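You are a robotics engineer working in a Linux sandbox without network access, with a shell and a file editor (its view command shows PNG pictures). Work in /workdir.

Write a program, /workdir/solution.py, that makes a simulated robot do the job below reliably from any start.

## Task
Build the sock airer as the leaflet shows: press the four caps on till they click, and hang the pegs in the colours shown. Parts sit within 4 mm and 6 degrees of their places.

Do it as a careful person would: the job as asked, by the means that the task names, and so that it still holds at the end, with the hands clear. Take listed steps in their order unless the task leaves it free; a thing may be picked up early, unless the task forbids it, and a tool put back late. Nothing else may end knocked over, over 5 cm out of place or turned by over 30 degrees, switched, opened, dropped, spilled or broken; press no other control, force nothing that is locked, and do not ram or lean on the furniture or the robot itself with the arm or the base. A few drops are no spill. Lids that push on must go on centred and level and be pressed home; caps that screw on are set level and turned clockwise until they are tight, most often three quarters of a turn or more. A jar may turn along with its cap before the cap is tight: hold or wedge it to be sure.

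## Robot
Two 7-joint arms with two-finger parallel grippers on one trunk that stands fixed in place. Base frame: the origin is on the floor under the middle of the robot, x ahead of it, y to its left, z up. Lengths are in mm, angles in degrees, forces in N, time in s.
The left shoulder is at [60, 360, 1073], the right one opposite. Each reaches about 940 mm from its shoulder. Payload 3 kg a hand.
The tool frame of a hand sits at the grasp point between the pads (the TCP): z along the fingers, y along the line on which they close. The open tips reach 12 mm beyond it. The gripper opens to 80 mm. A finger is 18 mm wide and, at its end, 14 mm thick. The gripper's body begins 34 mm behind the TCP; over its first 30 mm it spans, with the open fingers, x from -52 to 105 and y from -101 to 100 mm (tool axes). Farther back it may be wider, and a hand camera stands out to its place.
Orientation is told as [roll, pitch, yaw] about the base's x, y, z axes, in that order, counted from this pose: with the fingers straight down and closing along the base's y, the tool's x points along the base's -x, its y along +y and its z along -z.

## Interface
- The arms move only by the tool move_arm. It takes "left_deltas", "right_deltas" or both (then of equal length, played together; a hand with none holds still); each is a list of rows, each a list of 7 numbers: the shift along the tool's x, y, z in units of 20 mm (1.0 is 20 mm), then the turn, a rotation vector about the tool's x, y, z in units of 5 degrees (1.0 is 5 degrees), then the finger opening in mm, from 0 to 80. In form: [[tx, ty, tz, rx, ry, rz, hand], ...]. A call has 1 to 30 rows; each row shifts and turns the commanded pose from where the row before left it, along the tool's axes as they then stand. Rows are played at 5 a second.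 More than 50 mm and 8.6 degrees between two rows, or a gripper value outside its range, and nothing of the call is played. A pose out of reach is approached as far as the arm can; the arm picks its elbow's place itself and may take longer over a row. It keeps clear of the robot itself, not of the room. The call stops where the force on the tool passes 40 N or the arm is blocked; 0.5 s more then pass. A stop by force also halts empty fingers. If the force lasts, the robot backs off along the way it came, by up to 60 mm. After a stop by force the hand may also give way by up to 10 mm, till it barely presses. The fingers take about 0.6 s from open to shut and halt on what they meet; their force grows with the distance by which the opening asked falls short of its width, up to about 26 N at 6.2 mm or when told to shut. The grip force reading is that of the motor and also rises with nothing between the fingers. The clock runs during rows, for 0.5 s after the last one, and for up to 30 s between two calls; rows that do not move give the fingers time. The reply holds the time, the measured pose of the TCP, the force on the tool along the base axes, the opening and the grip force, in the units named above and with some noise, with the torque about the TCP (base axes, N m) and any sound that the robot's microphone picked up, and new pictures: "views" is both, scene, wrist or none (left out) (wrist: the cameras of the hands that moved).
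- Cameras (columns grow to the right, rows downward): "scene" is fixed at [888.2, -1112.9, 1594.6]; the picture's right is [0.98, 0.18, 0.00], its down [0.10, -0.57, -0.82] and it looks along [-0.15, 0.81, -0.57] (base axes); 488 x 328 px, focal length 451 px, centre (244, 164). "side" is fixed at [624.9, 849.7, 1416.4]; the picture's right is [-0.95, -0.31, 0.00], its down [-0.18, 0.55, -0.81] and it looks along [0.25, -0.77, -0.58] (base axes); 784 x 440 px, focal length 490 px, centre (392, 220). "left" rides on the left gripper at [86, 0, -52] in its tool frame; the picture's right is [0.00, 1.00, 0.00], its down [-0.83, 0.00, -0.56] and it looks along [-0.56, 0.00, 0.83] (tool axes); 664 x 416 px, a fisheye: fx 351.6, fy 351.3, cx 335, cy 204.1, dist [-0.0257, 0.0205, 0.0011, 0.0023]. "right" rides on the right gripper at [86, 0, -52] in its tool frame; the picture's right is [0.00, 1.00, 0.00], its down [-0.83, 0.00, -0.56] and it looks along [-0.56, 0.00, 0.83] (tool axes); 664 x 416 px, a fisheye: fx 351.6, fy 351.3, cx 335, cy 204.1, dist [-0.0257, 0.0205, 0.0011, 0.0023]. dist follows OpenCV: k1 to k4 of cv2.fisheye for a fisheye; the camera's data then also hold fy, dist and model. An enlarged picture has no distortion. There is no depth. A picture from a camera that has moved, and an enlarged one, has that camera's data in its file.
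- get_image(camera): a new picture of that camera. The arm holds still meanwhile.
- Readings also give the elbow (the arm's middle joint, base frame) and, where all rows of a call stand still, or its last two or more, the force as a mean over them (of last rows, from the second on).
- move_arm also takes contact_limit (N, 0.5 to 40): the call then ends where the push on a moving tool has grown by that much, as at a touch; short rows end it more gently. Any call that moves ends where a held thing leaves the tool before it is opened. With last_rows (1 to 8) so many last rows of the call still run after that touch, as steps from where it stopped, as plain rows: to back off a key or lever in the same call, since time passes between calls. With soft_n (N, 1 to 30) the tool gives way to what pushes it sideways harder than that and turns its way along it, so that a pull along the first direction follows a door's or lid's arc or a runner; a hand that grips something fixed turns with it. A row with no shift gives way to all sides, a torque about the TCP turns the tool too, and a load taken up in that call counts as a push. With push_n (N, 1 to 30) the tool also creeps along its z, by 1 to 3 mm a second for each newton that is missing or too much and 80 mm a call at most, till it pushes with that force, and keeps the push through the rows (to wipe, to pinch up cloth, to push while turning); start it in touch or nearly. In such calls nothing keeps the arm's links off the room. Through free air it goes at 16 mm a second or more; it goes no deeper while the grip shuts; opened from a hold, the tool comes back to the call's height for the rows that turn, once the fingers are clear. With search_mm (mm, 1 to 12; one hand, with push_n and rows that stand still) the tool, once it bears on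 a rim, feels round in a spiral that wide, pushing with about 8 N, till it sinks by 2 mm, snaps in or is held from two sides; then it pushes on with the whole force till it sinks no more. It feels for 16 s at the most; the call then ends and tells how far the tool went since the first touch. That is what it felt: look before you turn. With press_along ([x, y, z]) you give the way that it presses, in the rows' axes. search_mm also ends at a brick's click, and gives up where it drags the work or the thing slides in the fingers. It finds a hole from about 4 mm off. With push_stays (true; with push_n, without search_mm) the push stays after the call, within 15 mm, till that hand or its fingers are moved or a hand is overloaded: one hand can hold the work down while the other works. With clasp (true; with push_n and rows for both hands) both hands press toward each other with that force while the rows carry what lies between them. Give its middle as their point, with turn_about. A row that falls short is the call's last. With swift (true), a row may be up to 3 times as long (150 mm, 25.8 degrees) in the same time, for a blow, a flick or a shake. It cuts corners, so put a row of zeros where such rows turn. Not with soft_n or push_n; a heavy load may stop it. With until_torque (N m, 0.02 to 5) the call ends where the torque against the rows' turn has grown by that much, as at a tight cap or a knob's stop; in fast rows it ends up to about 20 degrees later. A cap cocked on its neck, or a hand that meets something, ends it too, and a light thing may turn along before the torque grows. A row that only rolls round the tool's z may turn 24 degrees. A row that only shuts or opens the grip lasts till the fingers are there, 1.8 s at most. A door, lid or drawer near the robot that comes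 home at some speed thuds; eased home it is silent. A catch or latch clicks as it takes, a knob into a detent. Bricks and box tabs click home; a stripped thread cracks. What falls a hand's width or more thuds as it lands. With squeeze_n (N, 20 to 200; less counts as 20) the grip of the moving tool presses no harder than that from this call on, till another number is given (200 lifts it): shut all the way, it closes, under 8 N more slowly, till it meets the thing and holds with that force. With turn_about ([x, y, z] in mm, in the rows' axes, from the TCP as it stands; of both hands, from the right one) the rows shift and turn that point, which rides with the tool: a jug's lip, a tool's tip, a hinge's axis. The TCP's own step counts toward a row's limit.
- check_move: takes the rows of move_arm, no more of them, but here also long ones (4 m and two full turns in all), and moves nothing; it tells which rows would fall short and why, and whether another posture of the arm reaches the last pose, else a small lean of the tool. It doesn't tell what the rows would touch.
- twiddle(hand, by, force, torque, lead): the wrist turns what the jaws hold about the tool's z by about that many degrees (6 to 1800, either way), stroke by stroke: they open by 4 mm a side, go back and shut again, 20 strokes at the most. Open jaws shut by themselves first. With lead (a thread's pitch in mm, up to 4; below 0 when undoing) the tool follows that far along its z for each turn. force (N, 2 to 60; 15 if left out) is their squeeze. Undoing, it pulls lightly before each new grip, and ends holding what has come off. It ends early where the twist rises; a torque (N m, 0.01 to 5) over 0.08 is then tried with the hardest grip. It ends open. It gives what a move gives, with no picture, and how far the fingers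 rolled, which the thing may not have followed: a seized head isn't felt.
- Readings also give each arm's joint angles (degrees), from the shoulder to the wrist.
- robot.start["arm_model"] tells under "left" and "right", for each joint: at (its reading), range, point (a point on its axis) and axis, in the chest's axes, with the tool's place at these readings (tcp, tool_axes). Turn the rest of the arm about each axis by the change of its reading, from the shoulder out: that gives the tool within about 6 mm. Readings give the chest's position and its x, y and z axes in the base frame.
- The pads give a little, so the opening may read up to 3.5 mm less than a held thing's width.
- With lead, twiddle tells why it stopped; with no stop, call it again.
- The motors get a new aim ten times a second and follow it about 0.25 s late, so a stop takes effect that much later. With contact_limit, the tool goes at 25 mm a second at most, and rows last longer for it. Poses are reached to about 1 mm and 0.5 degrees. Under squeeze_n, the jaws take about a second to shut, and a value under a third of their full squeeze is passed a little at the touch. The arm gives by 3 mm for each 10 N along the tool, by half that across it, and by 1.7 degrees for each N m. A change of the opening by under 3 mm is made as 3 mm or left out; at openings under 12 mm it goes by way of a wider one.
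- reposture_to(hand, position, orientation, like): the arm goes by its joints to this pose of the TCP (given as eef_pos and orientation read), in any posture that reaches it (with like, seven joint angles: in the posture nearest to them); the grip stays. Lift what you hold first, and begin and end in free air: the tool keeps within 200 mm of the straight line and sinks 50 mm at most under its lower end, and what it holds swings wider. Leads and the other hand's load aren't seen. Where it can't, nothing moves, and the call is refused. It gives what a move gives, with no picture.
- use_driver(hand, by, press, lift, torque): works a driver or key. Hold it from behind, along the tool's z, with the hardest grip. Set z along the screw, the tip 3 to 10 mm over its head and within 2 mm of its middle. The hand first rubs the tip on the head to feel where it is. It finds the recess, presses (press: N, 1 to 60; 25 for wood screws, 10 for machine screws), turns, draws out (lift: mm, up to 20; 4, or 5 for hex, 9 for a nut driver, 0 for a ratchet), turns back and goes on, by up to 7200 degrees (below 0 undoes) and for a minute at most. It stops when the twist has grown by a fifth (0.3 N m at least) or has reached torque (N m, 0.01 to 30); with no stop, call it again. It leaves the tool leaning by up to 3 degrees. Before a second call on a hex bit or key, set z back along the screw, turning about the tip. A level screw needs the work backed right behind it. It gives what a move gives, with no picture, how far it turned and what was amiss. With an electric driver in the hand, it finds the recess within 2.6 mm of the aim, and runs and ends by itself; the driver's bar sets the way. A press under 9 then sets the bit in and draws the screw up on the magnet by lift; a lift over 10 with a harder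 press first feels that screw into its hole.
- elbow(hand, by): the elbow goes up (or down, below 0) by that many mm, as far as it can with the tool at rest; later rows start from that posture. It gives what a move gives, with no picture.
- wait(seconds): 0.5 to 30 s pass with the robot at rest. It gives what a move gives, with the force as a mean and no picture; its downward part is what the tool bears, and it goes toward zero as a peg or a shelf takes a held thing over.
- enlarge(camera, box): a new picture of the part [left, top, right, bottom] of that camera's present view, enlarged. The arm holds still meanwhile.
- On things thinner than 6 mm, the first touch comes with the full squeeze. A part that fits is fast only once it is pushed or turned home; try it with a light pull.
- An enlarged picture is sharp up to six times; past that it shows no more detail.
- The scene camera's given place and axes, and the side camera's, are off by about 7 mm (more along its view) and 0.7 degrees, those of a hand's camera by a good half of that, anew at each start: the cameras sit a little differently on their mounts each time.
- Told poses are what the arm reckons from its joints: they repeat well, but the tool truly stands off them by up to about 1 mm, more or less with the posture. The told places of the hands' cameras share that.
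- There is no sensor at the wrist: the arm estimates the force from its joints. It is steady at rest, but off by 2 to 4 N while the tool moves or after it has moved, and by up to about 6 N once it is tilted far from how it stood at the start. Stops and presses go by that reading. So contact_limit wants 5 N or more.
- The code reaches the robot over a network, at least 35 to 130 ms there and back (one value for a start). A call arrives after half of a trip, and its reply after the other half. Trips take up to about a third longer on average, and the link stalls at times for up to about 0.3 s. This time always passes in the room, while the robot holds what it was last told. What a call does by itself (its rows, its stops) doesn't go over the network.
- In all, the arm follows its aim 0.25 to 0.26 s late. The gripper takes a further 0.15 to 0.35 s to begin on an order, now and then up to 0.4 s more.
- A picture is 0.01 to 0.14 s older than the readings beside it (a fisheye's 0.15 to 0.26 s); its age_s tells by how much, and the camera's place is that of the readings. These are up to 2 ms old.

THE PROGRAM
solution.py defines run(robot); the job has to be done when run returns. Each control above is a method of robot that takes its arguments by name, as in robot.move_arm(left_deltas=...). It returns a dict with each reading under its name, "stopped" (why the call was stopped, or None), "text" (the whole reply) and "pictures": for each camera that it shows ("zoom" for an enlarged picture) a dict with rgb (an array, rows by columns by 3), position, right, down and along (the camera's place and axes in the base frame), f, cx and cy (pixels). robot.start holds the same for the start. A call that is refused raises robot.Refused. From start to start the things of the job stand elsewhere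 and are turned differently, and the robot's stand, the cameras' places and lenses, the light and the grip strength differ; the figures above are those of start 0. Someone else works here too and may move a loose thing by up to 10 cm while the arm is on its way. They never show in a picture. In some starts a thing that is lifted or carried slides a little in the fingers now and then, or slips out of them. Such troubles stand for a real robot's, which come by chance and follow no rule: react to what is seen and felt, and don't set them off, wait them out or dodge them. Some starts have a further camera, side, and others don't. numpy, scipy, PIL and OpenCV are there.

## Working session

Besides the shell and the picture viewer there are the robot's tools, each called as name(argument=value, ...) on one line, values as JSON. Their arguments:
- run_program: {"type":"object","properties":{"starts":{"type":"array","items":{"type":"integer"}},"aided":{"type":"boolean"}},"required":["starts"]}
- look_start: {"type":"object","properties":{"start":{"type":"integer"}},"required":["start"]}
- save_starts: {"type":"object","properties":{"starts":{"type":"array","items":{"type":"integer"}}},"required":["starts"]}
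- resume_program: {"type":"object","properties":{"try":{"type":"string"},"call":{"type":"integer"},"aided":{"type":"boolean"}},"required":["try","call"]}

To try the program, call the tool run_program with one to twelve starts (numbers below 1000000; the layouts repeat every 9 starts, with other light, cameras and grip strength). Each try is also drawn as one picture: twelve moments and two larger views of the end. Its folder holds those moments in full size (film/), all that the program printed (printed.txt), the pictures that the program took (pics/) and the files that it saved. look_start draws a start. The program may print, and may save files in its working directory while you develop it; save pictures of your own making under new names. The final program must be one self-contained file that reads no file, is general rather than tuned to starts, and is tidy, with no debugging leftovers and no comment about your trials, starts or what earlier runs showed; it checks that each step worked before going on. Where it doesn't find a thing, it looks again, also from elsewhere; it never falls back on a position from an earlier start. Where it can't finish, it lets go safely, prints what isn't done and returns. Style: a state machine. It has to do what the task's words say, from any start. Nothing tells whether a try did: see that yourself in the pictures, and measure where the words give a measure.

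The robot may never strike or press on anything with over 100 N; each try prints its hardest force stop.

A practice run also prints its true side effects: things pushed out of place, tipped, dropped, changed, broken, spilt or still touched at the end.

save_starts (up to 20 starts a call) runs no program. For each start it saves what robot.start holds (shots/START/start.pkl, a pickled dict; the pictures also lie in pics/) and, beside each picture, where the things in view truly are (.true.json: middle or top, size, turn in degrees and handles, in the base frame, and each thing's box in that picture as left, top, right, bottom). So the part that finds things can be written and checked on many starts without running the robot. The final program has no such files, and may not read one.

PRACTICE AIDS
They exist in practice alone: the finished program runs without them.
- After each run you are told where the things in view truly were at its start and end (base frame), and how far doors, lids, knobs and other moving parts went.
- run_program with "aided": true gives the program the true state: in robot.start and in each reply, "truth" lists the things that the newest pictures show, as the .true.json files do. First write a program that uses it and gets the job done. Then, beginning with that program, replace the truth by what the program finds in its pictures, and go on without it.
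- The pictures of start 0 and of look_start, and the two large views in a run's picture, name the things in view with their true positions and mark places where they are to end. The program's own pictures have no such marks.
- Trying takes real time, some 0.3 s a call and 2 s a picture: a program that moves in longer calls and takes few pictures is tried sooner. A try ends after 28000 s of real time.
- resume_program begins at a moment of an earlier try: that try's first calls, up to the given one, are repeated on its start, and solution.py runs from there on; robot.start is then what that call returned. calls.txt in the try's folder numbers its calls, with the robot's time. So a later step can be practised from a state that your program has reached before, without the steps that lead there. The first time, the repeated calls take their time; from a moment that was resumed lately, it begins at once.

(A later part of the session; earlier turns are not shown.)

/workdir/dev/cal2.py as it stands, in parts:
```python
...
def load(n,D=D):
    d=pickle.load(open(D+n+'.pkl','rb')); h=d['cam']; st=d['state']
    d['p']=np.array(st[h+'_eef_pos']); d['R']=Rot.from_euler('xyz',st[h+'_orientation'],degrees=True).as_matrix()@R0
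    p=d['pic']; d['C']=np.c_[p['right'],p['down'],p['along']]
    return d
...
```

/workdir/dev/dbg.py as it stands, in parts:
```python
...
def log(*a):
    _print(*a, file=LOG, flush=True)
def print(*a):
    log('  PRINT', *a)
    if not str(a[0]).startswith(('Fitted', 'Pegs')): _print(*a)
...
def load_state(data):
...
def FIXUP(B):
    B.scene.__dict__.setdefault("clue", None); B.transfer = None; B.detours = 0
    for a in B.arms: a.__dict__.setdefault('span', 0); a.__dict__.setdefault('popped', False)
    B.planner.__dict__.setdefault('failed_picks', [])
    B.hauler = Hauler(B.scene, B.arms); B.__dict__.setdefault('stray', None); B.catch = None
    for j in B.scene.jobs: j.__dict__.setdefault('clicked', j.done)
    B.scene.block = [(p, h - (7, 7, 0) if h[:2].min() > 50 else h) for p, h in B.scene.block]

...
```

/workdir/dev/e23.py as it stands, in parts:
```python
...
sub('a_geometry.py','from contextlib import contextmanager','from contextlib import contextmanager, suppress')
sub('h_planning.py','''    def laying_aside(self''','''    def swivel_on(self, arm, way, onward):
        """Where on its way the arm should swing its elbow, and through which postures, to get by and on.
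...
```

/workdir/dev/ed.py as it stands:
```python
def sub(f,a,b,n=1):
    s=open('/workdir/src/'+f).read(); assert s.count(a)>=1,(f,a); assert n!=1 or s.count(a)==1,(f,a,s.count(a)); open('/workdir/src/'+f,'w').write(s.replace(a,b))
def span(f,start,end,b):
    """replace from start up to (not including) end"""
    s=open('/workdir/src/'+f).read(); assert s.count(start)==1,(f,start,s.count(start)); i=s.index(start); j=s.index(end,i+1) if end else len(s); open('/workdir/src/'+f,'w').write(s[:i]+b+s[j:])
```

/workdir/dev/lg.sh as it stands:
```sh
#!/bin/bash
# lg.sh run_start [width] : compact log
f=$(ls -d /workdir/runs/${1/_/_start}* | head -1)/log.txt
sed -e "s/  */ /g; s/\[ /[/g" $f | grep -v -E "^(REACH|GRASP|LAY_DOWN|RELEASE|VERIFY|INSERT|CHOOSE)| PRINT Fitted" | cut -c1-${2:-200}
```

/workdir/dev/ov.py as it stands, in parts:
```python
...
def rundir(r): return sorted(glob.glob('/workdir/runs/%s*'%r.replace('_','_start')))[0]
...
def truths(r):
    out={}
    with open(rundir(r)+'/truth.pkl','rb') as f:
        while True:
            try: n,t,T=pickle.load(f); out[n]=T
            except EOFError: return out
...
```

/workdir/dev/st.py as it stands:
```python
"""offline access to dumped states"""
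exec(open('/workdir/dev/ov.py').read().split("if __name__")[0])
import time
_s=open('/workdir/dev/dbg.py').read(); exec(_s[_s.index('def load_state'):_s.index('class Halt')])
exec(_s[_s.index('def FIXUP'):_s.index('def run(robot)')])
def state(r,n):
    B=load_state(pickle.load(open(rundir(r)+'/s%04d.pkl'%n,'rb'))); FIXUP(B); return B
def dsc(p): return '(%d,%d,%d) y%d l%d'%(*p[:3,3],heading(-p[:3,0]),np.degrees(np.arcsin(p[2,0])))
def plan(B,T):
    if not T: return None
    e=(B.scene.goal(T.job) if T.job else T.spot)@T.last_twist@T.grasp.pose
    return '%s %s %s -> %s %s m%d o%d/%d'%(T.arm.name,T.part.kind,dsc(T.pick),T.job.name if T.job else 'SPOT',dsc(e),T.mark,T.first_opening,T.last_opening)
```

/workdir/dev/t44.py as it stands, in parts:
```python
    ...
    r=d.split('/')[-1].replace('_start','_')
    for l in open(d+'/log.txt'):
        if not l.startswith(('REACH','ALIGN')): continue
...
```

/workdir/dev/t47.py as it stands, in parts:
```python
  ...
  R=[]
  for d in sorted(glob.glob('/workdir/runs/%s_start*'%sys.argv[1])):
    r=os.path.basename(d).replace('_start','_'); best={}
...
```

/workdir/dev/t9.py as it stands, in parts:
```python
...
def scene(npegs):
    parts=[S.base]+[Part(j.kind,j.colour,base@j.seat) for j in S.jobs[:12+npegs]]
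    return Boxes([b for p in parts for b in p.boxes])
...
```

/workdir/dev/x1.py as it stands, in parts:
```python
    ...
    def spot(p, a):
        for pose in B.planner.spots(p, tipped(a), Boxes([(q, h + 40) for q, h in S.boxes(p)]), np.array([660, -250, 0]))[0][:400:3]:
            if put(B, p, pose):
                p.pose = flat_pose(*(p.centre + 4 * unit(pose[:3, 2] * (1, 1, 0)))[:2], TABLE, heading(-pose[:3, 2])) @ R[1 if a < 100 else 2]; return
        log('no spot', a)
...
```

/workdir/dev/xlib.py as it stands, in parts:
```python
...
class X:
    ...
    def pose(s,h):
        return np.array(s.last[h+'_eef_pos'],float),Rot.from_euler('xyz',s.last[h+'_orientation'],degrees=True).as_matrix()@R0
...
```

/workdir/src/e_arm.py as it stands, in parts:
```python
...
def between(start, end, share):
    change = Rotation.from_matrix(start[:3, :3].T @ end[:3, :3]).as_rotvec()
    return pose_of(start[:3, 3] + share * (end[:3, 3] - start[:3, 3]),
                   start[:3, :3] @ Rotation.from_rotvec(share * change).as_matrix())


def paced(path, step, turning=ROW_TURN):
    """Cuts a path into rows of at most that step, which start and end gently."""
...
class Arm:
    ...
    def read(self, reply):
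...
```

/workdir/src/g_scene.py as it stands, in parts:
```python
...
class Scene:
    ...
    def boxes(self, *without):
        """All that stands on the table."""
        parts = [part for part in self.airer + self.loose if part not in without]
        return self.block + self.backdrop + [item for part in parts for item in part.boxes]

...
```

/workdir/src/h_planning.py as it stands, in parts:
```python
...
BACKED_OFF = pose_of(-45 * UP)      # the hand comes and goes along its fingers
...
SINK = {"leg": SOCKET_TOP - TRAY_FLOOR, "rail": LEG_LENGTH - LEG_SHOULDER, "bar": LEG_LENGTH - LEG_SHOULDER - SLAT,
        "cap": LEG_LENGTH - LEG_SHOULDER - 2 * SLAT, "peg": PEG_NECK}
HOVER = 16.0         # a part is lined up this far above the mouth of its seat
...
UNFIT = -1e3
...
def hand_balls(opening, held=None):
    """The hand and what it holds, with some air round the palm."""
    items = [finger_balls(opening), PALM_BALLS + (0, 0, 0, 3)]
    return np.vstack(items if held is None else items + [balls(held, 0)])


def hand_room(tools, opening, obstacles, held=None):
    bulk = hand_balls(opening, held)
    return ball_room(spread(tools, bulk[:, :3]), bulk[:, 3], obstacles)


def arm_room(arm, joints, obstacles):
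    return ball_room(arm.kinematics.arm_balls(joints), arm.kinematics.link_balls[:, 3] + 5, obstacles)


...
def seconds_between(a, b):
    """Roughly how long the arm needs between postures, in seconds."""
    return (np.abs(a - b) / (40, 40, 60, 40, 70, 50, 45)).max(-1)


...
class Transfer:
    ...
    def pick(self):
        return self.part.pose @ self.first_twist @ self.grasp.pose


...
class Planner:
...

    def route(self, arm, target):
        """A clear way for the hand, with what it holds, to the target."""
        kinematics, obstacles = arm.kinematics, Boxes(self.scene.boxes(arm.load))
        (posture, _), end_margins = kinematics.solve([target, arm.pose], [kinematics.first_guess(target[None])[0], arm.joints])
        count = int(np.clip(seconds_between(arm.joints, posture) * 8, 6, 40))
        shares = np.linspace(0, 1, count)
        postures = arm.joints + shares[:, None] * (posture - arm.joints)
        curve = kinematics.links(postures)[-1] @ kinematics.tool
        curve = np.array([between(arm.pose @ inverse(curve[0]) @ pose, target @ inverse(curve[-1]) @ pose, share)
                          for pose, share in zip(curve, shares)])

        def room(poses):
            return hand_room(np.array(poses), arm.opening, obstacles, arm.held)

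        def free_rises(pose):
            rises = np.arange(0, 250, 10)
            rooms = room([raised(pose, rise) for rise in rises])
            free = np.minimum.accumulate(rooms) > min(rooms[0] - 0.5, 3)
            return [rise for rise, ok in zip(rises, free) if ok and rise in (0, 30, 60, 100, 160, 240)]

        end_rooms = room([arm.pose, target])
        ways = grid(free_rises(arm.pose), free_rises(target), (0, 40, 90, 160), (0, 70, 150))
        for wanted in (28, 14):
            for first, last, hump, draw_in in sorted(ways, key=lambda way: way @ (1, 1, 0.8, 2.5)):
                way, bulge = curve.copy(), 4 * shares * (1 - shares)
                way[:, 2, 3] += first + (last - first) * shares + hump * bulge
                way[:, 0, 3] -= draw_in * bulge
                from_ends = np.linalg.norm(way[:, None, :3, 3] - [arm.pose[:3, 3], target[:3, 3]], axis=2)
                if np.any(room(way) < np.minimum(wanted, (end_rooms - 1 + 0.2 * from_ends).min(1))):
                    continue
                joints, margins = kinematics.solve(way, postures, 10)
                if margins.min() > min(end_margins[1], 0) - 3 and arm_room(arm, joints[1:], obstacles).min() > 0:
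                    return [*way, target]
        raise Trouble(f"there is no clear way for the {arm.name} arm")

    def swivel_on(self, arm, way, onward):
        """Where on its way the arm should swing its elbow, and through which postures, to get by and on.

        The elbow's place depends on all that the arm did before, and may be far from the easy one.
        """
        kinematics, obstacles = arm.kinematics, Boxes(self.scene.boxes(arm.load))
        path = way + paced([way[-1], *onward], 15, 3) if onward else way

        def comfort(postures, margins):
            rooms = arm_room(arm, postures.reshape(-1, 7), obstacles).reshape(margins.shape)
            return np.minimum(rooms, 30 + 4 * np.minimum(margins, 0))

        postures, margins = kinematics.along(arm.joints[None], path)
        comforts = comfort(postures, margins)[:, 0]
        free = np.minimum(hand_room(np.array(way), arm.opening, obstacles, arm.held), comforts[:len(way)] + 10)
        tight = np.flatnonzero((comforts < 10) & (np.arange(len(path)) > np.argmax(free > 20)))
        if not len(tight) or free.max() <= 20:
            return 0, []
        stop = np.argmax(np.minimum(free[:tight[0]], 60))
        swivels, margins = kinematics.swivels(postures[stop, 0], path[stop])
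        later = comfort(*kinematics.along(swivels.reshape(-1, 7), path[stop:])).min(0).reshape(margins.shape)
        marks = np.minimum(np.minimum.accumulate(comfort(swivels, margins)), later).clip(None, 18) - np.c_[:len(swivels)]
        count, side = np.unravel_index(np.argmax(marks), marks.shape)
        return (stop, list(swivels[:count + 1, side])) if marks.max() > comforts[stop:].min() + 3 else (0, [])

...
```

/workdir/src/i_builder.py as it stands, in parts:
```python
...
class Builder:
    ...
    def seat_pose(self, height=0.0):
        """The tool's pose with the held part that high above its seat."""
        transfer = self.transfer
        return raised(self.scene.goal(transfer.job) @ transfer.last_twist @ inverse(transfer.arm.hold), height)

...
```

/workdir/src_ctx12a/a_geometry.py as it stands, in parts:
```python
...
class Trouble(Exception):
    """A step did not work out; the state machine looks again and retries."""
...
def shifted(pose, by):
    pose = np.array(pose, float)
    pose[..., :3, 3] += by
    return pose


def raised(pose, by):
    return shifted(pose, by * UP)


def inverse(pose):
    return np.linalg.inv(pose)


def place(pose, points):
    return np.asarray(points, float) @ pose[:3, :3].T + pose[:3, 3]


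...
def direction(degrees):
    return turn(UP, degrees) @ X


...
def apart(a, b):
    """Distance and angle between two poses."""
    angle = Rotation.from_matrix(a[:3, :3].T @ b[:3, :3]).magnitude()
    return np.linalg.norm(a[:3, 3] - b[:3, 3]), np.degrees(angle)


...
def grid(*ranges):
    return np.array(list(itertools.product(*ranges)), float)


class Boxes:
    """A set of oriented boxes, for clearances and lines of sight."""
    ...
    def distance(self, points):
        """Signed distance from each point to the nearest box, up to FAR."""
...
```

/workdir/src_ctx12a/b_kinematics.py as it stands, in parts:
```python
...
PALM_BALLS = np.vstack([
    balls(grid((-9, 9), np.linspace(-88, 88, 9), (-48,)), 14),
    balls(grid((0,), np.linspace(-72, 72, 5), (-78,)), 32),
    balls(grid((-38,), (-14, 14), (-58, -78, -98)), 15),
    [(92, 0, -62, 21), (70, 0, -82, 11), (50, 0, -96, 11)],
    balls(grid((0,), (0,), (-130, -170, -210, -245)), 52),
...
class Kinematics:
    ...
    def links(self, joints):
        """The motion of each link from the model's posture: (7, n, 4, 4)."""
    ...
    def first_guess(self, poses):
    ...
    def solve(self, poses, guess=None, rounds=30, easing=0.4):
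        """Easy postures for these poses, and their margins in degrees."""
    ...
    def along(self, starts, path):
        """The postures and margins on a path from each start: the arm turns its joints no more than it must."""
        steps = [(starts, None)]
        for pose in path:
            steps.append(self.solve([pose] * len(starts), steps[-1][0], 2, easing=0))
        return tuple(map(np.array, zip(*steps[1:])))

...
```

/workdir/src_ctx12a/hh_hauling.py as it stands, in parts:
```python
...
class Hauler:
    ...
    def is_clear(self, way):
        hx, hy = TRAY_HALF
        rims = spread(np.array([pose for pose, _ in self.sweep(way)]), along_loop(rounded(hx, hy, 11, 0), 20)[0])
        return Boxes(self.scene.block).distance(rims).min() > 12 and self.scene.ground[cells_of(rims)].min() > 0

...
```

```bash
cd /workdir/dev; export OMP_NUM_THREADS=1; python3 - <<'E'
exec(open('/workdir/dev/st.py').read())
T=truths('033_400')
for k in sorted(T):
    if 400<k<430: print(k,[(t['name'][-8:],t['centre']) for t in T[k] if 'base' in t['name'] or 'leg' in t['name']])
print(sorted(glob.glob(rundir('033_400')+'/s04[0-3]*')))
E
source show.sh; type show | head; show 033_400 411 427 | cut -c1-250
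```

```text
404 [('rer base', [685.0, -7.0, 758.0]), ('irer leg', [612.0, -135.0, 852.0]), ('irer leg', [612.0, 120.0, 852.0]), ('irer leg', [758.0, 121.0, 852.0]), ('irer leg', [759.0, -135.0, 852.0])]
406 [('rer base', [685.0, -7.0, 758.0]), ('irer leg', [612.0, -135.0, 852.0]), ('irer leg', [612.0, 120.0, 852.0]), ('irer leg', [758.0, 121.0, 852.0]), ('irer leg', [759.0, -135.0, 852.0])]
409 [('rer base', [685.0, -7.0, 758.0]), ('irer leg', [612.0, -135.0, 852.0]), ('irer leg', [612.0, 120.0, 852.0]), ('irer leg', [758.0, 121.0, 852.0]), ('irer leg', [759.0, -135.0, 852.0])]
411 [('rer base', [685.0, -7.0, 758.0]), ('irer leg', [612.0, -135.0, 852.0]), ('irer leg', [612.0, 120.0, 852.0]), ('irer leg', [758.0, 121.0, 852.0]), ('irer leg', [759.0, -135.0, 852.0])]
414 [('rer base', [685.0, -7.0, 758.0]), ('irer leg', [612.0, -135.0, 852.0]), ('irer leg', [612.0, 120.0, 852.0]), ('irer leg', [758.0, 121.0, 852.0]), ('irer leg', [759.0, -135.0, 852.0])]
416 [('rer base', [685.0, -7.0, 758.0]), ('irer leg', [612.0, -135.0, 852.0]), ('irer leg', [612.0, 120.0, 852.0]), ('irer leg', [758.0, 121.0, 852.0]), ('irer leg', [759.0, -135.0, 852.0])]
427 [('rer base', [703.0, 5.0, 758.0]), ('irer leg', [648.0, -132.0, 852.0]), ('irer leg', [612.0, 121.0, 852.0]), ('irer leg', [757.0, 142.0, 852.0]), ('irer leg', [793.0, -111.0, 852.0])]
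429 [('rer base', [703.0, 5.0, 758.0]), ('irer leg', [648.0, -132.0, 852.0]), ('irer leg', [612.0, 121.0, 852.0]), ('irer leg', [757.0, 142.0, 852.0]), ('irer leg', [793.0, -111.0, 852.0])]
['/workdir/runs/033_start400/s0400.pkl', '/workdir/runs/033_start400/s0401.pkl', '/workdir/runs/033_start400/s0411.pkl', '/workdir/runs/033_start400/s0414.pkl', '/workdir/runs/033_start400/s0425.pkl', '/workdir/runs/033_start400/s0438.pkl']
show is a function
show () 
{ 
    ./lg.sh $1 140 | awk -v a="$2" -v b="$3" '{ if (match($0,/#[0-9]+/)) n=substr($0,RSTART+1,RLENGTH-1)+0; if (n>=a && n<=b) print }' | grep -v -E "^(ALIGN|SIGHT)"
}
TAKE_STOCK #411 t=772
 STOCK {'peg': 8, 'cap': 2} base [682. -9.3] 0 cpu 5
 PLAN right cap (636,-213) y120 l-19 -> near left cap (610,118) y105 l-20 m59 o32/32 cpu 1s
 fit #414 cap 0.55/49 e0.4 moved [2.1 -0.2 -0. ] [0. 0. 0.] 
 fit #414 cap 0.55/49 e0.6 moved [2.1 -0.2 -0. ] [0. 0. 0.] 
 fit #414 cap 0.40/80 e0.5 moved [1.5 -4.5 -0. ] [0. 0. -3.5] 
 fit #414 cap 0.31/48 e0.3 moved [3.6 -4.7 0. ] [-0. 0. 1.8] 
 fit #414 cap 0.46/54 e0.8 moved [0.4 -3.2 -0. ] [0. -0. 3.1] 
 fit #414 cap 0.89/53 e0.9 moved [0.6 -3.4 0. ] [-0. -0. 1.7] 
 fit #414 cap 0.89/53 e0.9 moved [0.7 -3.3 -0. ] [-0. -0. -25.6] 
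 fit #414 cap 0.35/49 e0.2 moved [5. -8.2 -0. ] [0. 0. -3.7] 
 fit #414 cap 0.46/52 e0.6 moved [-0.4 1.1 0. ] [0. 0. 1.] 
 fit #414 cap 0.33/51 e0.4 moved [0.9 0.5 0. ] [0. -0. 5.2] 
 fit #414 cap 0.73/82 e0.7 moved [0.5 0.1 0. ] [-0. 0. 30.2] 
 fit #414 cap 0.73/81 e0.7 moved [0.5 0.1 0. ] [-0. 0. 0.9] 
 fit #414 cap 0.43/81 e0.3 moved [0.1 1.4 -0. ] [-0. -0. -20.5] 
 fit #414 cap 0.23/82 e0.1 moved [-0.9 -2.3 -0. ] [-0. -0. 0.9] 
 fit #414 cap 0.22/82 e0.2 moved [-0.9 -2.3 0. ] [-0. 0. -0.] 
 PLAN right cap (669,-229) y135 l-9 -> near left cap (610,118) y135 l-9 m47 o32/32 cpu 1s
 fit #416 cap 0.92/52 e0.9 moved [-0.9 0.7 0. ] [-0. -0. 0.] 
 fit #416 cap 0.92/52 e0.9 moved [-0.9 0.7 0. ] [-0. -0. 0.] 
 fit #416 cap 0.36/81 e0.3 moved [-1.4 2.8 -0. ] [-0. -0. -2.6] 
 fit #416 cap 0.40/53 e0.5 moved [2.4 -3.7 -0. ] [0. -0. 7.8] 
 fit #416 cap 0.28/53 e0.2 moved [2.5 -3.5 0. ] [-0. 0. -5.5] 
 fit #416 cap 0.26/53 e0.2 moved [3.7 -0.6 -0. ] [-0. 0. 0.1] 
 fit #416 cap 0.71/52 e0.9 moved [1.4 -1.7 -0. ] [-0. -0. 12.5] 
 fit #416 cap 0.79/52 e0.9 moved [1.7 -1.3 0. ] [0. 0. -7.2] 
 fit #416 cap 0.28/53 e0.4 moved [1.4 -2.9 -0. ] [0. -0. 0.] 
 fit #416 cap 0.31/52 e0.5 moved [1.8 -0.6 -0. ] [0. -0. 17.9] 
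 fit #416 cap 0.33/52 e0.5 moved [2.2 -1.6 0. ] [-0. 0. -6.5] 
 fit #416 cap 0.31/81 e0.3 moved [-2.6 0.6 0. ] [0. -0. 1.7] 
 fit #416 cap 0.47/81 e0.5 moved [-0.6 0.6 0. ] [0. 0. 10.8] 
 fit #416 cap 0.40/81 e0.4 moved [-0.6 0.5 0. ] [0. 0. -7.7] 
 fit #416 cap 0.45/82 e0.4 moved [1.3 -1.6 -0. ] [0. -0. 0.] 
 fit #416 cap 0.79/29 e0.6 moved [-0. 0.9 -0. ] [-0. 0. -0.5] 
 #421 t=798 r 8.0 [668.9, -228.0, 755.9] F [-0.2, 0.2, 1.9] w 32.3 
 #424 t=801 r [669.3, -228.7, 756.1] F [0.3, 0.4, 2.0] w 18.6 
 !! #427 teal airer base is at [703.0, 5.0, 758.0] model [682. -9.3 757.9] 
 !! #427 white airer leg is at [648.0, -132.0, 852.0] model [611.5 -136.8 852. ] 
 !! #427 white airer leg is at [757.0, 142.0, 852.0] model [756.2 120.4 852. ] 
 !! #427 white airer leg is at [793.0, -111.0, 852.0] model [757. -135.9 852. ] 
 !! #427 grey end rail is at [685.0, 132.0, 926.0] model [683.7 119.4 926. ] 
 !! #427 wooden peg bar is at [775.0, 15.0, 938.0] model [757. -7.1 938. ] 
 !! #427 grey end rail is at [721.0, -122.0, 926.0] model [684.8 -136.8 926. ] 
 !! #427 wooden peg bar is at [631.0, -5.0, 938.0] model [611.3 -9.1 938. ] 
 load #427 cap best 1.00 slid [0.6 0.1 -0.7] [-0.1 -1.2 -0. ] cpu 0.1
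 fit #427 bar 0.80/304 e0.9 moved [2.3 3.3 0. ] [-0. 0. 7.4] err [-0.9 0.4 0. ]
```

```bash
cd /workdir/dev; export OMP_NUM_THREADS=1; sed -n '417,428p' ../runs/033_start400/calls.txt | cut -c1-260; cat > t49.py <<'E'
exec(open('/workdir/dev/st.py').read())
B=load_state(pickle.load(open(rundir('033_400')+'/s0425.pkl','rb'))); T=B.transfer; FIXUP(B); B.transfer=T
a=T.arm; ob=Boxes(B.scene.boxes(a.load))
way=paced([a.pose,*B.planner.route(a,B.seat_pose(SINK['cap']+HOVER))],15,3)
post,mar=a.kinematics.along(a.joints[None],way)
hb=hand_balls(a.opening)
for p,q in list(zip(way,post[:,0]))[::2]:
    d=ob.distance(place(p,hb[:,:3]))-hb[:,3]
    print(dsc(p),round(d.min(),1),hb[d.argmin()],round(float(arm_room(a,q[None],ob)[0]),1))
print(PALM_BALLS.shape)
E
python3 t49.py; sed -n '/^def finger_balls/,$p;/PALM_BALLS/,+12p' ../src/a_geometry.py ../src/b_kinematics.py | head -120
```

```text
417 793.4 s move_arm
418 794.2 s move_arm
419 795.0 s move_arm
420 795.8 s move_arm
421 797.6 s move_arm
422 798.4 s move_arm
423 799.2 s move_arm
424 800.6 s move_arm
425 801.8 s move_arm
426 807.1 s move_arm
427 807.2 s get_image
428 808.6 s move_arm
(668,-228,800) y135 l-10 9.5 [ 92.   0. -62.  24.] 30.3
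(669,-222,828) y135 l-10 1.5 [  0. -72. -78.  35.] 37.0
(671,-210,855) y135 l-10 -13.7 [  0. -72. -78.  35.] 37.0
(672,-198,882) y135 l-10 -17.3 [ -9. -88. -48.  17.] 37.0
(674,-186,909) y135 l-10 -17.3 [  9. -88. -48.  17.] 37.0
(676,-174,936) y135 l-10 2.3 [  9. -88. -48.  17.] 37.0
(678,-162,964) y135 l-10 19.0 [  7.  -21.7  10.1   2. ] 37.0
(679,-148,990) y135 l-10 45.1 [  7.  -11.3  10.1   2. ] 37.0
(678,-132,1015) y135 l-9 55.0 [   0.    0. -130.   55.] 37.0
(678,-117,1040) y135 l-9 55.0 [   0.    0. -130.   55.] 37.0
(678,-101,1065) y135 l-9 55.0 [   0.    0. -130.   55.] 37.0
(678,-85,1090) y135 l-9 55.0 [   0.    0. -130.   55.] 37.0
(675,-65,1112) y135 l-9 55.0 [   0.    0. -130.   55.] 37.0
(671,-43,1132) y135 l-9 55.0 [   0.    0. -130.   55.] 37.0
(668,-22,1152) y135 l-9 55.0 [   0.    0. -130.   55.] 37.0
(661,1,1167) y135 l-9 55.0 [   0.    0. -130.   55.] 37.0
(652,28,1174) y135 l-9 55.0 [   0.    0. -130.   55.] 37.0
(643,56,1181) y135 l-9 55.0 [   0.    0. -130.   55.] 37.0
(631,80,1169) y135 l-9 55.0 [   0.    0. -130.   55.] 37.0
(618,104,1157) y135 l-10 55.0 [   0.    0. -130.   55.] 37.0
(610,118,1138) y135 l-10 55.0 [   0.    0. -130.   55.] 37.0
(610,118,1108) y135 l-10 55.0 [   0.    0. -130.   55.] 37.0
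(610,118,1079) y135 l-10 55.0 [   0.    0. -130.   55.] 37.0
(610,118,1049) y135 l-10 55.0 [   0.    0. -130.   55.] 37.0
(610,118,1019) y135 l-10 49.1 [ 7.  11.3 10.1  2. ] 37.0
(610,118,990) y135 l-10 20.1 [ 7.  11.3 10.1  2. ] 37.0
(38, 4)
def finger_balls(opening):
    tips = grid((-7, 0, 7), (2, 7, 12.4), (10.1, 4, -3))
    shanks = grid((-6, 6), (5, 16), (-14,)), grid((-6, 6), (8, 22), (-27,))
    one = np.vstack([balls(tips, 2), balls(shanks[0], 5), balls(shanks[1], 6)])
    one[:, 1] += opening / 2
    return np.vstack([one, one * (1, -1, 1, 1)])


PALM_BALLS = np.vstack([
PALM_BALLS = np.vstack([
    balls(grid((-9, 9), np.linspace(-88, 88, 9), (-48,)), 14),
    balls(grid((-9, 9), np.linspace(-88, 88, 9), (-48,)), 14),
    balls(grid((0,), np.linspace(-72, 72, 5), (-78,)), 32),
    balls(grid((0,), np.linspace(-72, 72, 5), (-78,)), 32),
    balls(grid((-38,), (-14, 14), (-58, -78, -98)), 15),
    balls(grid((-38,), (-14, 14), (-58, -78, -98)), 15),
    [(92, 0, -62, 21), (70, 0, -82, 11), (50, 0, -96, 11)],
    [(92, 0, -62, 21), (70, 0, -82, 11), (50, 0, -96, 11)],
    balls(grid((0,), (0,), (-130, -170, -210, -245)), 52),
    balls(grid((0,), (0,), (-130, -170, -210, -245)), 52),
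    balls(grid((0,), (-60, 60), (-122,)), 30)])
    balls(grid((0,), (-60, 60), (-122,)), 30)])




def hand_boxes(opening):
def hand_boxes(opening):
    """What the hand hides from its own camera, in the tool frame."""
    """What the hand hides from its own camera, in the tool frame."""
    items = [box((-32, 32), (-102, 102), (-105, -38)), box((-18, 18), (-102, 102), (-40, -33))]
    items = [box((-32, 32), (-102, 102), (-105, -38)), box((-18, 18), (-102, 102), (-40, -33))]
    for side in (1, -1):
    for side in (1, -1):
        inner = opening / 2
        items.append(box((-9.5, 9.5), (side * inner, side * (inner + 14.5)), (-10, 9.5)))
        items.append(box((-11, 11), (side * (inner + 6), side * (inner + 28)), (-36, -6)))
    return items


class Kinematics:
    """Forward and inverse kinematics of one arm, for many poses at a time."""

    def __init__(self, model, chest, inward):
        self.at = np.array(model["at"], float)
        self.low, self.high = np.array(model["range"], float).T
        self.points = place(chest, model["point"])
        self.axes = unit(np.array(model["axis"]) @ chest[:3, :3].T)
        axes = Rotation.from_matrix(np.array(model["tool_axes"]).T).as_matrix()
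        self.tool = chest @ pose_of(model["tcp"], axes)
        self.shoulder = self.points[0]
        self.link_balls = self._link_balls(inward)

    def _link_balls(self, inward):
        """Balls round the forearm and wrist; the forearm's strut lies on the inner side."""
        wrist, back = self.points[5], unit(self.points[3] - self.points[5])
        along = self.axes[4] * np.sign(self.axes[4] @ back)
        strut = self.axes[5] * np.sign(self.axes[5] @ self.axes[3]) * inward
        spots = [(0, -5, 58), (0, 35, 58), (0, 75, 55), (55, 85, 42), (110, 80, 40), (165, 55, 52),
                 (215, 10, 62), (280, 0, 62), (345, 0, 62)]
        items = [(*(wrist + a * along + b * strut), r) for a, b, r in spots]
        return np.array(items + [(*(self.points[3] + b * strut), 68) for b in (-50, 50)])

    def links(self, joints):
        """The motion of each link from the model's posture: (7, n, 4, 4)."""
        motion, result = np.broadcast_to(np.eye(4), (len(joints), 4, 4)), []
        for point, axis, angle in zip(self.points, self.axes, np.radians(joints - self.at).T):
            cross = np.cross(np.eye(3), axis)
            step = np.tile(np.eye(4), (len(joints), 1, 1))
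            step[:, :3, :3] += (np.sin(angle)[:, None, None] * cross
                                + (1 - np.cos(angle))[:, None, None] * (cross @ cross))
            step[:, :3, 3] = point - step[:, :3, :3] @ point
            motion = motion @ step
            result.append(motion)
        return np.array(result)

    def _linearised(self, joints, poses):
        links = self.links(joints)
        tool = links[-1] @ self.tool
        axes = np.einsum("jnab,jb->nja", links[:, :, :3, :3], self.axes)
        points = np.einsum("jnab,jb->nja", links[:, :, :3, :3], self.points)
        points += links[:, :, :3, 3].transpose(1, 0, 2)
        jacobian = np.concatenate([np.cross(axes, tool[:, None, :3, 3] - points) / 400, axes], 2)
        turns = Rotation.from_matrix(poses[:, :3, :3] @ tool[:, :3, :3].transpose(0, 2, 1)).as_rotvec()
        return jacobian.transpose(0, 2, 1), np.c_[(poses[:, :3, 3] - tool[:, :3, 3]) / 400, turns]

    def first_guess(self, poses):
        joints = np.tile(self.at, (len(poses), 1))
        joints[:, :6] = (0, 35, 0, 95, 0, 50)
        offset = poses[:, :3, 3] - self.shoulder
        joints[:, 0] = np.degrees(np.arctan2(offset[:, 1], offset[:, 0])) * np.sign(self.axes[0][2])
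        links = self.links(joints)
        change = (links[-1] @ self.tool)[:, :3, :3].transpose(0, 2, 1) @ poses[:, :3, :3]
        roll = np.degrees(np.arctan2(change[:, 1, 0] - change[:, 0, 1], change[:, 0, 0] + change[:, 1, 1]))
        middle = (self.low[6] + self.high[6]) / 2
        roll *= np.sign(self.axes[6] @ self.tool[:3, 2])
        joints[:, 6] = middle + wrapped(joints[:, 6] + roll - middle)
        return joints

    def solve(self, poses, guess=None, rounds=30, easing=0.4):
        """Easy postures for these poses, and their margins in degrees."""
        poses = np.asarray(poses)
        joints = self.first_guess(poses) if guess is None else np.array(guess, float)
        for _ in range(rounds):
            jacobian, error = self._linearised(joints, poses)
            pull = -easing * np.radians(joints - REST_POSTURE)
            rest = error - np.einsum("nab,nb->na", jacobian, pull)
            gram = jacobian @ jacobian.transpose(0, 2, 1) + 1e-4 * np.eye(6)
            step = pull + np.einsum("nab,na->nb", jacobian, np.linalg.solve(gram, rest[..., None])[..., 0])
            joints += np.degrees(step / np.maximum(1, np.abs(step).max(1, keepdims=True) / 0.35))
            joints[:, 3] = np.maximum(joints[:, 3], ELBOW_BEND - 10)
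        margins = np.minimum(joints - self.low, self.high - joints).min(1) - 8
        margins = np.minimum(margins, joints[:, 3] - ELBOW_BEND)
        missed = np.linalg.norm(self._linearised(joints, poses)[1], axis=1) > 0.02
        return joints, np.where(missed, -90.0, margins)

    def along(self, starts, path):
        """The postures and margins on a path from each start: the arm turns its joints no more than it must."""
        steps = [(starts, None)]
        for pose in path:
```

```bash
cd /workdir/dev; export OMP_NUM_THREADS=1; python3 - <<'E'
exec(open('ed.py').read())
sub('h_planning.py','''        end_rooms = room([arm.pose, target])
        ways = grid''','''        def is_clear(poses, wanted):
            from_ends = np.linalg.norm(np.array(poses)[:, None, :3, 3] - [arm.pose[:3, 3], target[:3, 3]], axis=2)
            return np.all(room(poses) >= np.minimum(wanted, (end_rooms - 1 + 0.2 * from_ends).min(1)))

        end_rooms = room([arm.pose, target])
        ways = grid''')
sub('h_planning.py','''                from_ends = np.linalg.norm(way[:, None, :3, 3] - [arm.pose[:3, 3], target[:3, 3]], axis=2)
                if np.any(room(way) < np.minimum(wanted, (end_rooms - 1 + 0.2 * from_ends).min(1))):
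                    continue
''','''                if not (is_clear(way, wanted) and is_clear(paced(list(way), 12, 3), wanted - 4)):
                    continue
''')
E
python3 ld.py; python3 t49.py | awk '{print $1,$4}' | tr '\n' ' '; source show.sh; show 033_402 735 775 | grep -v "fit #\|PRINT Set" | cut -c1-220;  show 033_403 465 502 | grep -v "fit #\|PRINT Set" | cut -c1-220
```

```text
TAKE_STOCK #735 t=1334
 STOCK {'peg': 2} base [690.8 2.6] 0 cpu 11
 FALLEN peg red [629.6 -244.2 748.2] axis [-2. -100. 6.] 
 FALLEN peg yellow [643. 22. 754.2] axis [45. -89. 6.] askew
RETRIEVE #735 t=1334
MAKE_ROOM #735 t=1334
 PLAN right peg (610,31) y-179 l59 -> SPOT (700,-286) y89 l-26 m54 o32/32 cpu 17s
 #740 t=1379 r 8.0 [612.6, 30.1, 958.7] F [-1.0, -2.4, 0.2] w 25.9 
 #741 t=1380 r [612.4, 30.3, 958.8] F [-1.1, -2.2, -1.2] w 18.2 
 #743 t=1386 r [699.3, -282.6, 897.7] F [0.2, -0.3, 0.2] w 0.0 STOPPED stopped in row 17 (right hand): the held thing left the tool; the com
 TROUBLE the peg has slipped from the right hand
RECOVER #743 t=1386
LOOK_ROUND #745 t=1388
TAKE_STOCK #754 t=1404
 STOCK {'peg': 3} base [690. 1.5] 0 cpu 13
 FALLEN peg red [652.8 -168.4 759.1] axis [32. 92. 20.] askew
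 FALLEN peg red [629.9 -243.9 748.2] axis [-2. -100. 6.] 
 FALLEN peg yellow [643.2 23.3 754.2] axis [46. -89. 6.] askew
LOOK_CLOSER #754 t=1404
TAKE_STOCK #760 t=1428
 STOCK {'peg': 3} base [690.6 2.5] 0 cpu 23
 FALLEN peg red [652.8 -168.5 758.3] axis [30. 91. 28.] askew
 FALLEN peg red [629.5 -244.2 748.2] axis [-2. -100. 6.] 
 FALLEN peg yellow [642.9 22. 754.2] axis [45. -89. 6.] askew
RETRIEVE #760 t=1428
 PLAN right peg (645,-190) y71 l-16 -> SPOT (684,-338) y-150 l-3 m51 o32/32 cpu 2s
 #766 t=1465 r 8.0 [647.6, -193.3, 760.5] F [-2.0, -1.3, 0.9] w 32.3 
 #770 t=1468 r [647.1, -192.6, 760.3] F [-1.2, -1.1, 0.6] w 10.2 
 TROUBLE there is no clear way for the right arm
RECOVER #771 t=1470
 TROUBLE there is no clear way for the right arm
RECOVER #771 t=1470
 TROUBLE there is no clear way for the right arm
RECOVER #771 t=1470
 TROUBLE there is no clear way for the right arm
RECOVER #771 t=1470
 #772 t=1480 r 6 [647.2, -192.3, 760.4] F [-0.7, -0.8, 0.0] w 10.2 STOP 
LOOK_ROUND #774 t=1482
 #471 t=785 r 10 [811.3, -183.3, 760.0] F [-1.0, 0.6, 1.3] w 44.0 
 #472 t=787 r [811.3, -183.5, 760.0] F [-1.2, 0.8, 1.3] w 20.4 
 #473 t=789 r 10 [833.0, -156.7, 787.0] F [-0.4, 0.5, 0.3] w 20.4 
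 #475 t=797 r [636.7, -336.2, 818.4] F [0.8, -1.1, 0.4] w 0.0 STOPPED stopped in row 13 (right hand): the held thing left the tool; the comm
 TROUBLE the peg has slipped from the right hand
RECOVER #475 t=797
LOOK_ROUND #477 t=800
TAKE_STOCK #486 t=816
 STOCK {'peg': 5} base [689.5 -5.8] 0 cpu 7
 FALLEN peg blue [733.4 -242. 748.2] axis [-52. -85. 6.] 
 PLAN right peg (727,-251) y-171 l16 -> SPOT (659,-324) y-120 l16 m44 o64/32 cpu 2s
 #494 t=842 r 8.0 [729.4, -251.9, 759.1] F [1.6, 1.3, 0.8] w 59.0 
 #498 t=846 r [728.9, -251.1, 759.2] F [1.2, 0.8, 1.9] w 10.5 
 TROUBLE there is no clear way for the right arm
RECOVER #499 t=848
 TROUBLE there is no clear way for the right arm
RECOVER #499 t=848
 TROUBLE there is no clear way for the right arm
RECOVER #499 t=848
 TROUBLE there is no clear way for the right arm
RECOVER #499 t=848
 #500 t=860 r 6 [728.6, -251.4, 759.5] F [0.8, -0.2, 1.8] w 10.5 
LOOK_ROUND #502 t=863Traceback (most recent call last):
  File "/workdir/dev/t49.py", line 4, in <module>
    way=paced([a.pose,*B.planner.route(a,B.seat_pose(SINK['cap']+HOVER))],15,3)
                       ~~~~~~~~~~~~~~~^^^^^^^^^^^^^^^^^^^^^^^^^^^^^^^^^^
  File "<string>", line 1951, in route
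Trouble: there is no clear way for the right arm
```

```bash
cd /workdir/dev; export OMP_NUM_THREADS=1; cat > t50.py <<'E'
exec(open('/workdir/dev/st.py').read())
for r,n in (('033_400',425),('033_402',771),('033_402',816),('033_402',849),('033_403',499)):
    B=load_state(pickle.load(open(rundir(r)+'/s%04d.pkl'%n,'rb'))); T=B.transfer; FIXUP(B); B.transfer=T
    a=T.arm; ob=Boxes(B.scene.boxes(a.load))
    tg=B.seat_pose(SINK['cap']+HOVER) if T.job else raised(T.spot@T.last_twist@inverse(a.hold),42)
    print(r,n,dsc(a.pose),dsc(tg),a.joints.round())
    for p in (a.pose,tg):
        print('  ',np.round([hand_room(raised(p,z),a.opening,ob,a.held) for z in range(0,250,10)]))
    print('  ',a.kinematics.solve([tg,a.pose],[a.kinematics.first_guess(tg[None])[0],a.joints]))
    t=time.time()
    try:
        w=paced([a.pose,*B.planner.route(a,tg)],10,3); print('  ok',len(w),hand_room(np.array(w),a.opening,ob,a.held).min())
    except Trouble as e: print('  ',e)
    print('  %.1fs'%(time.time()-t))
E
python3 t50.py
```

```text
033_400 425 (668,-228,785) y135 l-10 (610,118,990) y135 l-10 [  -8.   42.   19.  105.   -7.   42. -122.]
   [ 5.  7. 12. 12.  8.  5.  4.  4.  2.  1.  1.  5.  8. 11. 13. 18. 24. 32. 41. 50. 55. 55. 55. 55. 55.]
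   [18. 27. 37. 47. 55. 55. 55. 55. 55. 55. 55. 55. 55. 55. 55. 55. 55. 55. 55. 55. 55. 55. 55. 55. 55.]
   (array([[  17.24,   41.87,   30.71,   74.96,  -10.61,   68.43,  -90.24],
       [ -18.74,   45.52,   31.32,  104.11,  -20.39,   43.49, -113.68]]), array([28.96, 45.48]))
   there is no clear way for the right arm
  0.7s
033_402 771 (647,-192,801) y73 l-15 (684,-338,796) y-149 l-3 [  0.  34.  15. 119.  16.  20. -75.]
   [18. 18. 18. 18. 16. 14. 14. 14. 15.  9. -1. -1. -3.  1.  8. 17. 24. 25. 28. 35. 42. 51. 55. 55. 55.]
   [42. 52. 55. 55. 55. 55. 55. 55. 55. 55. 55. 55. 55. 55. 55. 55. 55. 55. 55. 55. 55. 55. 55. 55. 55.]
   (array([[ -29.17,   44.37,   33.66,  105.01,  -36.3 ,   45.05, -185.22],
       [ -17.86,   38.4 ,   30.67,  119.29,  -13.25,   19.32,  -54.94]]), array([15.78, 44.32]))
   there is no clear way for the right arm
  0.8s
033_402 816 (647,-192,802) y72 l-16 (719,-268,796) y-150 l-3 [  2.  34.  13. 119.  20.  21. -78.]
   [20. 20. 20. 20. 16. 15. 15. 15. 15.  8. -2.  0. -4.  2.  9. 18. 25. 26. 30. 36. 44. 53. 55. 55. 55.]
   [42. 42. 38. 35. 34. 34. 34. 34. 34. 34. 36. 39. 43. 49. 55. 55. 55. 55. 55. 55. 55. 55. 55. 55. 55.]
   (array([[ -19.55,   49.74,   32.27,   94.04,  -34.03,   50.05, -182.1 ],
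       [ -18.8 ,   38.7 ,   31.62,  119.03,  -12.23,   20.  ,  -55.61]]), array([18.9, 45. ]))
   there is no clear way for the right arm
  0.7s
033_402 849 (647,-191,801) y72 l-16 (719,-269,795) y-150 l-3 [ -8.  36.  23. 120.   6.  19. -68.]
   [19. 19. 19. 19. 17. 15. 15. 15. 15.  7. -2.  0. -4.  2.  9. 18. 24. 25. 29. 36. 44. 52. 55. 55. 55.]
   [42. 43. 39. 36. 34. 34. 34. 35. 35. 35. 36. 39. 43. 49. 55. 55. 55. 55. 55. 55. 55. 55. 55. 55. 55.]
   (array([[ -19.19,   49.65,   31.88,   94.11,  -34.32,   49.94, -181.89],
       [ -19.12,   38.93,   31.88,  119.29,  -12.9 ,   19.26,  -55.42]]), array([19.11, 44.26]))
   there is no clear way for the right arm
  1.1s
033_403 499 (729,-252,800) y-171 l16 (659,-324,801) y-119 l16 [ -24.   48.   33.  105.  -54.   25. -144.]
   [10. 17. 10.  6.  4.  3.  3.  3.  3.  4.  9. 15. 22. 29. 33. 39. 46. 53. 55. 55. 55. 55. 55. 55. 55.]
   [17. 24. 32. 41. 50. 55. 55. 55. 55. 55. 55. 55. 55. 55. 55. 55. 55. 55. 55. 55. 55. 55. 55. 55. 55.]
   (array([[   9.32,   32.36,   -6.06,  118.58,   41.7 ,   25.83,   86.9 ],
       [ -19.55,   45.68,   27.99,  105.38,  -47.9 ,   22.64, -146.97]]), array([24.1 , 45.32]))
   there is no clear way for the right arm
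  1.6s
```

```bash
cd /workdir/dev; export OMP_NUM_THREADS=1; python3 - <<'E'
exec(open('ed.py').read())
span('h_planning.py','''    def route(self, arm, target):''','''    def swivel_on''','''    def route(self, arm, target):
        """A clear way for the hand, with what it holds, to the target."""
        for wanted, steps_aside in ((28, False), (14, False), (14, True), (5, True)):
            ends = [self.out_from_under(arm, pose) if steps_aside else pose for pose in (arm.pose, target)]
            way = self.arc(arm, *ends, wanted)
            if way:
                return [ends[0], *way, ends[1], target]
        raise Trouble(f"there is no clear way for the {arm.name} arm")

    def out_from_under(self, arm, pose):
        """The pose a clear step aside from which the hand has the most room to rise."""
        obstacles = Boxes(self.scene.boxes(arm.load))
        steps = np.array([0 * X] + [by * direction(angle) for by in (25, 70) for angle in range(0, 360, 45)])
        poses = np.array([shifted(pose, step) for step in steps])
        aside, up = (np.array([hand_room(stage, arm.opening, obstacles, arm.held) for stage in stages]).min(0)
                     for stages in ([shifted(poses, -share * steps) for share in np.linspace(0, 1, 8)],
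                                    [raised(poses, rise) for rise in range(0, 250, 15)]))
        is_open = (aside > min(aside[0] - 0.5, 3)) & (arm.kinematics.solve(poses)[1] > 0)
        return poses[np.argmax(np.where(is_open, np.minimum(up, 40) - np.linalg.norm(steps, axis=1) / 10, UNFIT))]

    def arc(self, arm, start, end, wanted):
        """A way that rises, swings over as the joints would and sinks again, with the wanted room; or None."""
        kinematics, obstacles = arm.kinematics, Boxes(self.scene.boxes(arm.load))
        (posture, _), end_margins = kinematics.solve([end, start], [kinematics.first_guess(end[None])[0], arm.joints])
        shares = np.linspace(0, 1, int(np.clip(seconds_between(arm.joints, posture) * 8, 6, 40)))
        postures = arm.joints + shares[:, None] * (posture - arm.joints)
        curve = kinematics.links(postures)[-1] @ kinematics.tool
        curve = np.array([between(start @ inverse(curve[0]) @ pose, end @ inverse(curve[-1]) @ pose, share)
                          for pose, share in zip(curve, shares)])

        def room(poses):
            return hand_room(np.array(poses), arm.opening, obstacles, arm.held)

        def free_rises(pose):
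            rises = np.arange(0, 250, 10)
            rooms = room([raised(pose, rise) for rise in rises])
            free = np.minimum.accumulate(rooms) > min(rooms[0] - 0.5, 3, wanted - 5)
            return [rise for rise, ok in zip(rises, free) if ok and rise in (0, 30, 60, 100, 160, 240)]

        def is_clear(poses, gap):
            from_ends = np.linalg.norm(np.array(poses)[:, None, :3, 3] - [start[:3, 3], end[:3, 3]], axis=2)
            return np.all(room(poses) >= np.minimum(gap, (end_rooms - 1 + 0.2 * from_ends).min(1)))

        end_rooms, bulge = room([start, end]), 4 * shares * (1 - shares)
        ways = grid(free_rises(start), free_rises(end), (0, 40, 90, 160), (0, 70, 150))
        for first, last, hump, draw_in in sorted(ways, key=lambda way: way @ (1, 1, 0.8, 2.5)):
            way = curve.copy()
            way[:, 2, 3] += first + (last - first) * shares + hump * bulge
            way[:, 0, 3] -= draw_in * bulge
            if is_clear(way, wanted) and is_clear(paced(list(way), 12, 3), 0.8 * wanted):
                joints, margins = kinematics.solve(way, postures, 10)
                if margins.min() > min(end_margins[1], 0) - 3 and arm_room(arm, joints[1:], obstacles).min() > 0:
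                    return list(way)
        return None

''')
E
grep -n "def shifted" -A8 ../src/a_geometry.py; python3 ld.py; python3 t50.py | grep -v "^   [\[(]\|^       "
```

```text
47:def shifted(pose, by):
48-    pose = np.array(pose, float)
49-    pose[..., :3, 3] += by
50-    return pose
51-
52-
53-def raised(pose, by):
54-    return shifted(pose, by * UP)
55-
033_400 425 (668,-228,785) y135 l-10 (610,118,990) y135 l-10 [  -8.   42.   19.  105.   -7.   42. -122.]
  ok 77 12.066287994384766
  1.0s
033_402 771 (647,-192,801) y73 l-15 (684,-338,796) y-149 l-3 [  0.  34.  15. 119.  16.  20. -75.]
  ok 53 17.03386878967285
  1.2s
033_402 816 (647,-192,802) y72 l-16 (719,-268,796) y-150 l-3 [  2.  34.  13. 119.  20.  21. -78.]
  ok 56 28.903297424316406
  1.1s
033_402 849 (647,-191,801) y72 l-16 (719,-269,795) y-150 l-3 [ -8.  36.  23. 120.   6.  19. -68.]
  ok 56 28.617870330810547
  1.1s
033_403 499 (729,-252,800) y-171 l16 (659,-324,801) y-119 l16 [ -24.   48.   33.  105.  -54.   25. -144.]
  ok 116 2.752197265625
  2.5s
```

```bash
cd /workdir/dev; export OMP_NUM_THREADS=1; cat > t51.py <<'E'
exec(open('/workdir/dev/st.py').read())
import os,re
old=open('/workdir/src_ctx12a/h_planning.py').read(); old=old[old.index('    def route('):old.index('    def swivel_on')]
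exec('class Old(Planner):\n'+old)
_arc=Planner.arc; USED=[]
def arc(s,arm,a,b,w): USED.append(w); return _arc(s,arm,a,b,w)
Planner.arc=arc
R=[]
for d in sorted(glob.glob('/workdir/runs/%s'%sys.argv[1])):
    r=os.path.basename(d).replace('_start','_')
    for l in open(d+'/log.txt'):
        m=re.match(r'(ALIGN|REACH) #(\d+)',l)
        if not m: continue
        n=int(m[2]); B=load_state(pickle.load(open(d+'/s%04d.pkl'%n,'rb'))); T=B.transfer; FIXUP(B); B.transfer=T
        if not T or bool(T.arm.load)!=(m[1]=='ALIGN'): continue
        a=T.arm; ob=Boxes(B.scene.boxes(a.load))
        tg=B.seat_pose(SINK[T.part.kind]+HOVER) if a.load else T.pick@BACKED_OFF
        if apart(a.pose,tg)[0]<30: continue
        out=[]; USED.clear()
        for P in (Old(B.scene,B.arms),B.planner):
            t=time.process_time()
            try: w=np.array(paced([a.pose,*P.route(a,tg)],8,3))
            except Trouble: out+=[-99,0,0]; continue
            t=time.process_time()-t; rm=hand_room(w,a.opening,ob,a.held)
            far=np.linalg.norm(w[:,None,:3,3]-[a.pose[:3,3],tg[:3,3]],axis=2).min(1)>30
            out+=[rm[far].min() if far.any() else 50,len(w),t]
        R.append((*out,len(USED),r,n,T.part.kind,m[1]))
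A=np.array([x[:7] for x in R]); print(len(A),'mean',A.mean(0),Counter(A[:,6]))
for k in (0,3):
    for x in sorted(R,key=lambda x:x[k])[:7]: print('%.1f %d %.1f | %.1f %d %.1f stage %d %s %d %s %s'%x)
    print()
E
(python3 t51.py '030_start30[0-3]' > /tmp/a1.txt & python3 t51.py '030_start30[4-8]' > /tmp/a2.txt; wait); cat /tmp/a1.txt /tmp/a2.txt
```

```text
205 mean [28.79 63.81  0.11 31.64 64.37  0.13  1.  ] Counter({np.float64(1.0): 205})
-4.2 67 0.1 | 24.6 78 0.1 stage 1 030_303 455 peg ALIGN
-1.2 67 0.1 | 27.5 69 0.2 stage 1 030_301 438 peg ALIGN
-0.7 75 0.1 | 23.2 84 0.1 stage 1 030_300 468 peg ALIGN
0.2 60 0.1 | 24.7 66 0.2 stage 1 030_302 395 peg ALIGN
0.3 53 0.1 | 24.4 58 0.2 stage 1 030_303 650 peg ALIGN
2.1 47 0.1 | 26.6 52 0.2 stage 1 030_301 477 peg ALIGN
2.8 54 0.1 | 24.3 60 0.4 stage 1 030_300 527 peg ALIGN

4.2 37 0.1 | 4.2 37 0.1 stage 1 030_301 413 cap ALIGN
6.1 44 0.1 | 6.1 44 0.1 stage 1 030_302 361 cap ALIGN
10.0 45 0.1 | 10.0 45 0.1 stage 1 030_301 379 cap ALIGN
11.4 43 0.1 | 11.4 43 0.1 stage 1 030_303 432 cap ALIGN
12.7 75 0.2 | 12.7 75 0.2 stage 1 030_303 420 cap REACH
13.5 70 0.2 | 13.5 73 0.2 stage 1 030_300 376 cap ALIGN
16.4 74 0.2 | 16.4 74 0.2 stage 1 030_302 355 cap REACH

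242 mean [27.57 63.29  0.08 31.43 63.94  0.11  1.  ] Counter({np.float64(1.0): 242})
-4.8 53 0.1 | 24.3 53 0.1 stage 1 030_304 470 peg ALIGN
-3.8 67 0.1 | 26.2 77 0.2 stage 1 030_307 383 peg ALIGN
-3.8 75 0.1 | 24.8 76 0.5 stage 1 030_304 319 bar ALIGN
-3.4 69 0.1 | 26.3 80 0.2 stage 1 030_308 446 peg ALIGN
-2.1 47 0.0 | 25.0 52 0.2 stage 1 030_306 637 peg ALIGN
-2.0 67 0.1 | 25.9 74 0.1 stage 1 030_304 436 peg ALIGN
-2.0 53 0.1 | 22.5 63 0.2 stage 1 030_308 476 peg ALIGN

5.3 41 0.1 | 5.3 41 0.1 stage 1 030_305 358 cap ALIGN
8.3 47 0.1 | 8.3 47 0.1 stage 1 030_306 423 cap ALIGN
8.6 69 0.1 | 8.6 69 0.1 stage 1 030_306 414 cap REACH
16.1 61 0.1 | 16.1 61 0.1 stage 1 030_305 511 peg ALIGN
16.8 52 0.1 | 16.8 52 0.1 stage 1 030_304 223 leg REACH
17.8 41 0.1 | 17.8 41 0.1 stage 1 030_304 401 cap ALIGN
18.0 61 0.1 | 18.0 61 0.1 stage 1 030_306 222 leg REACH
```

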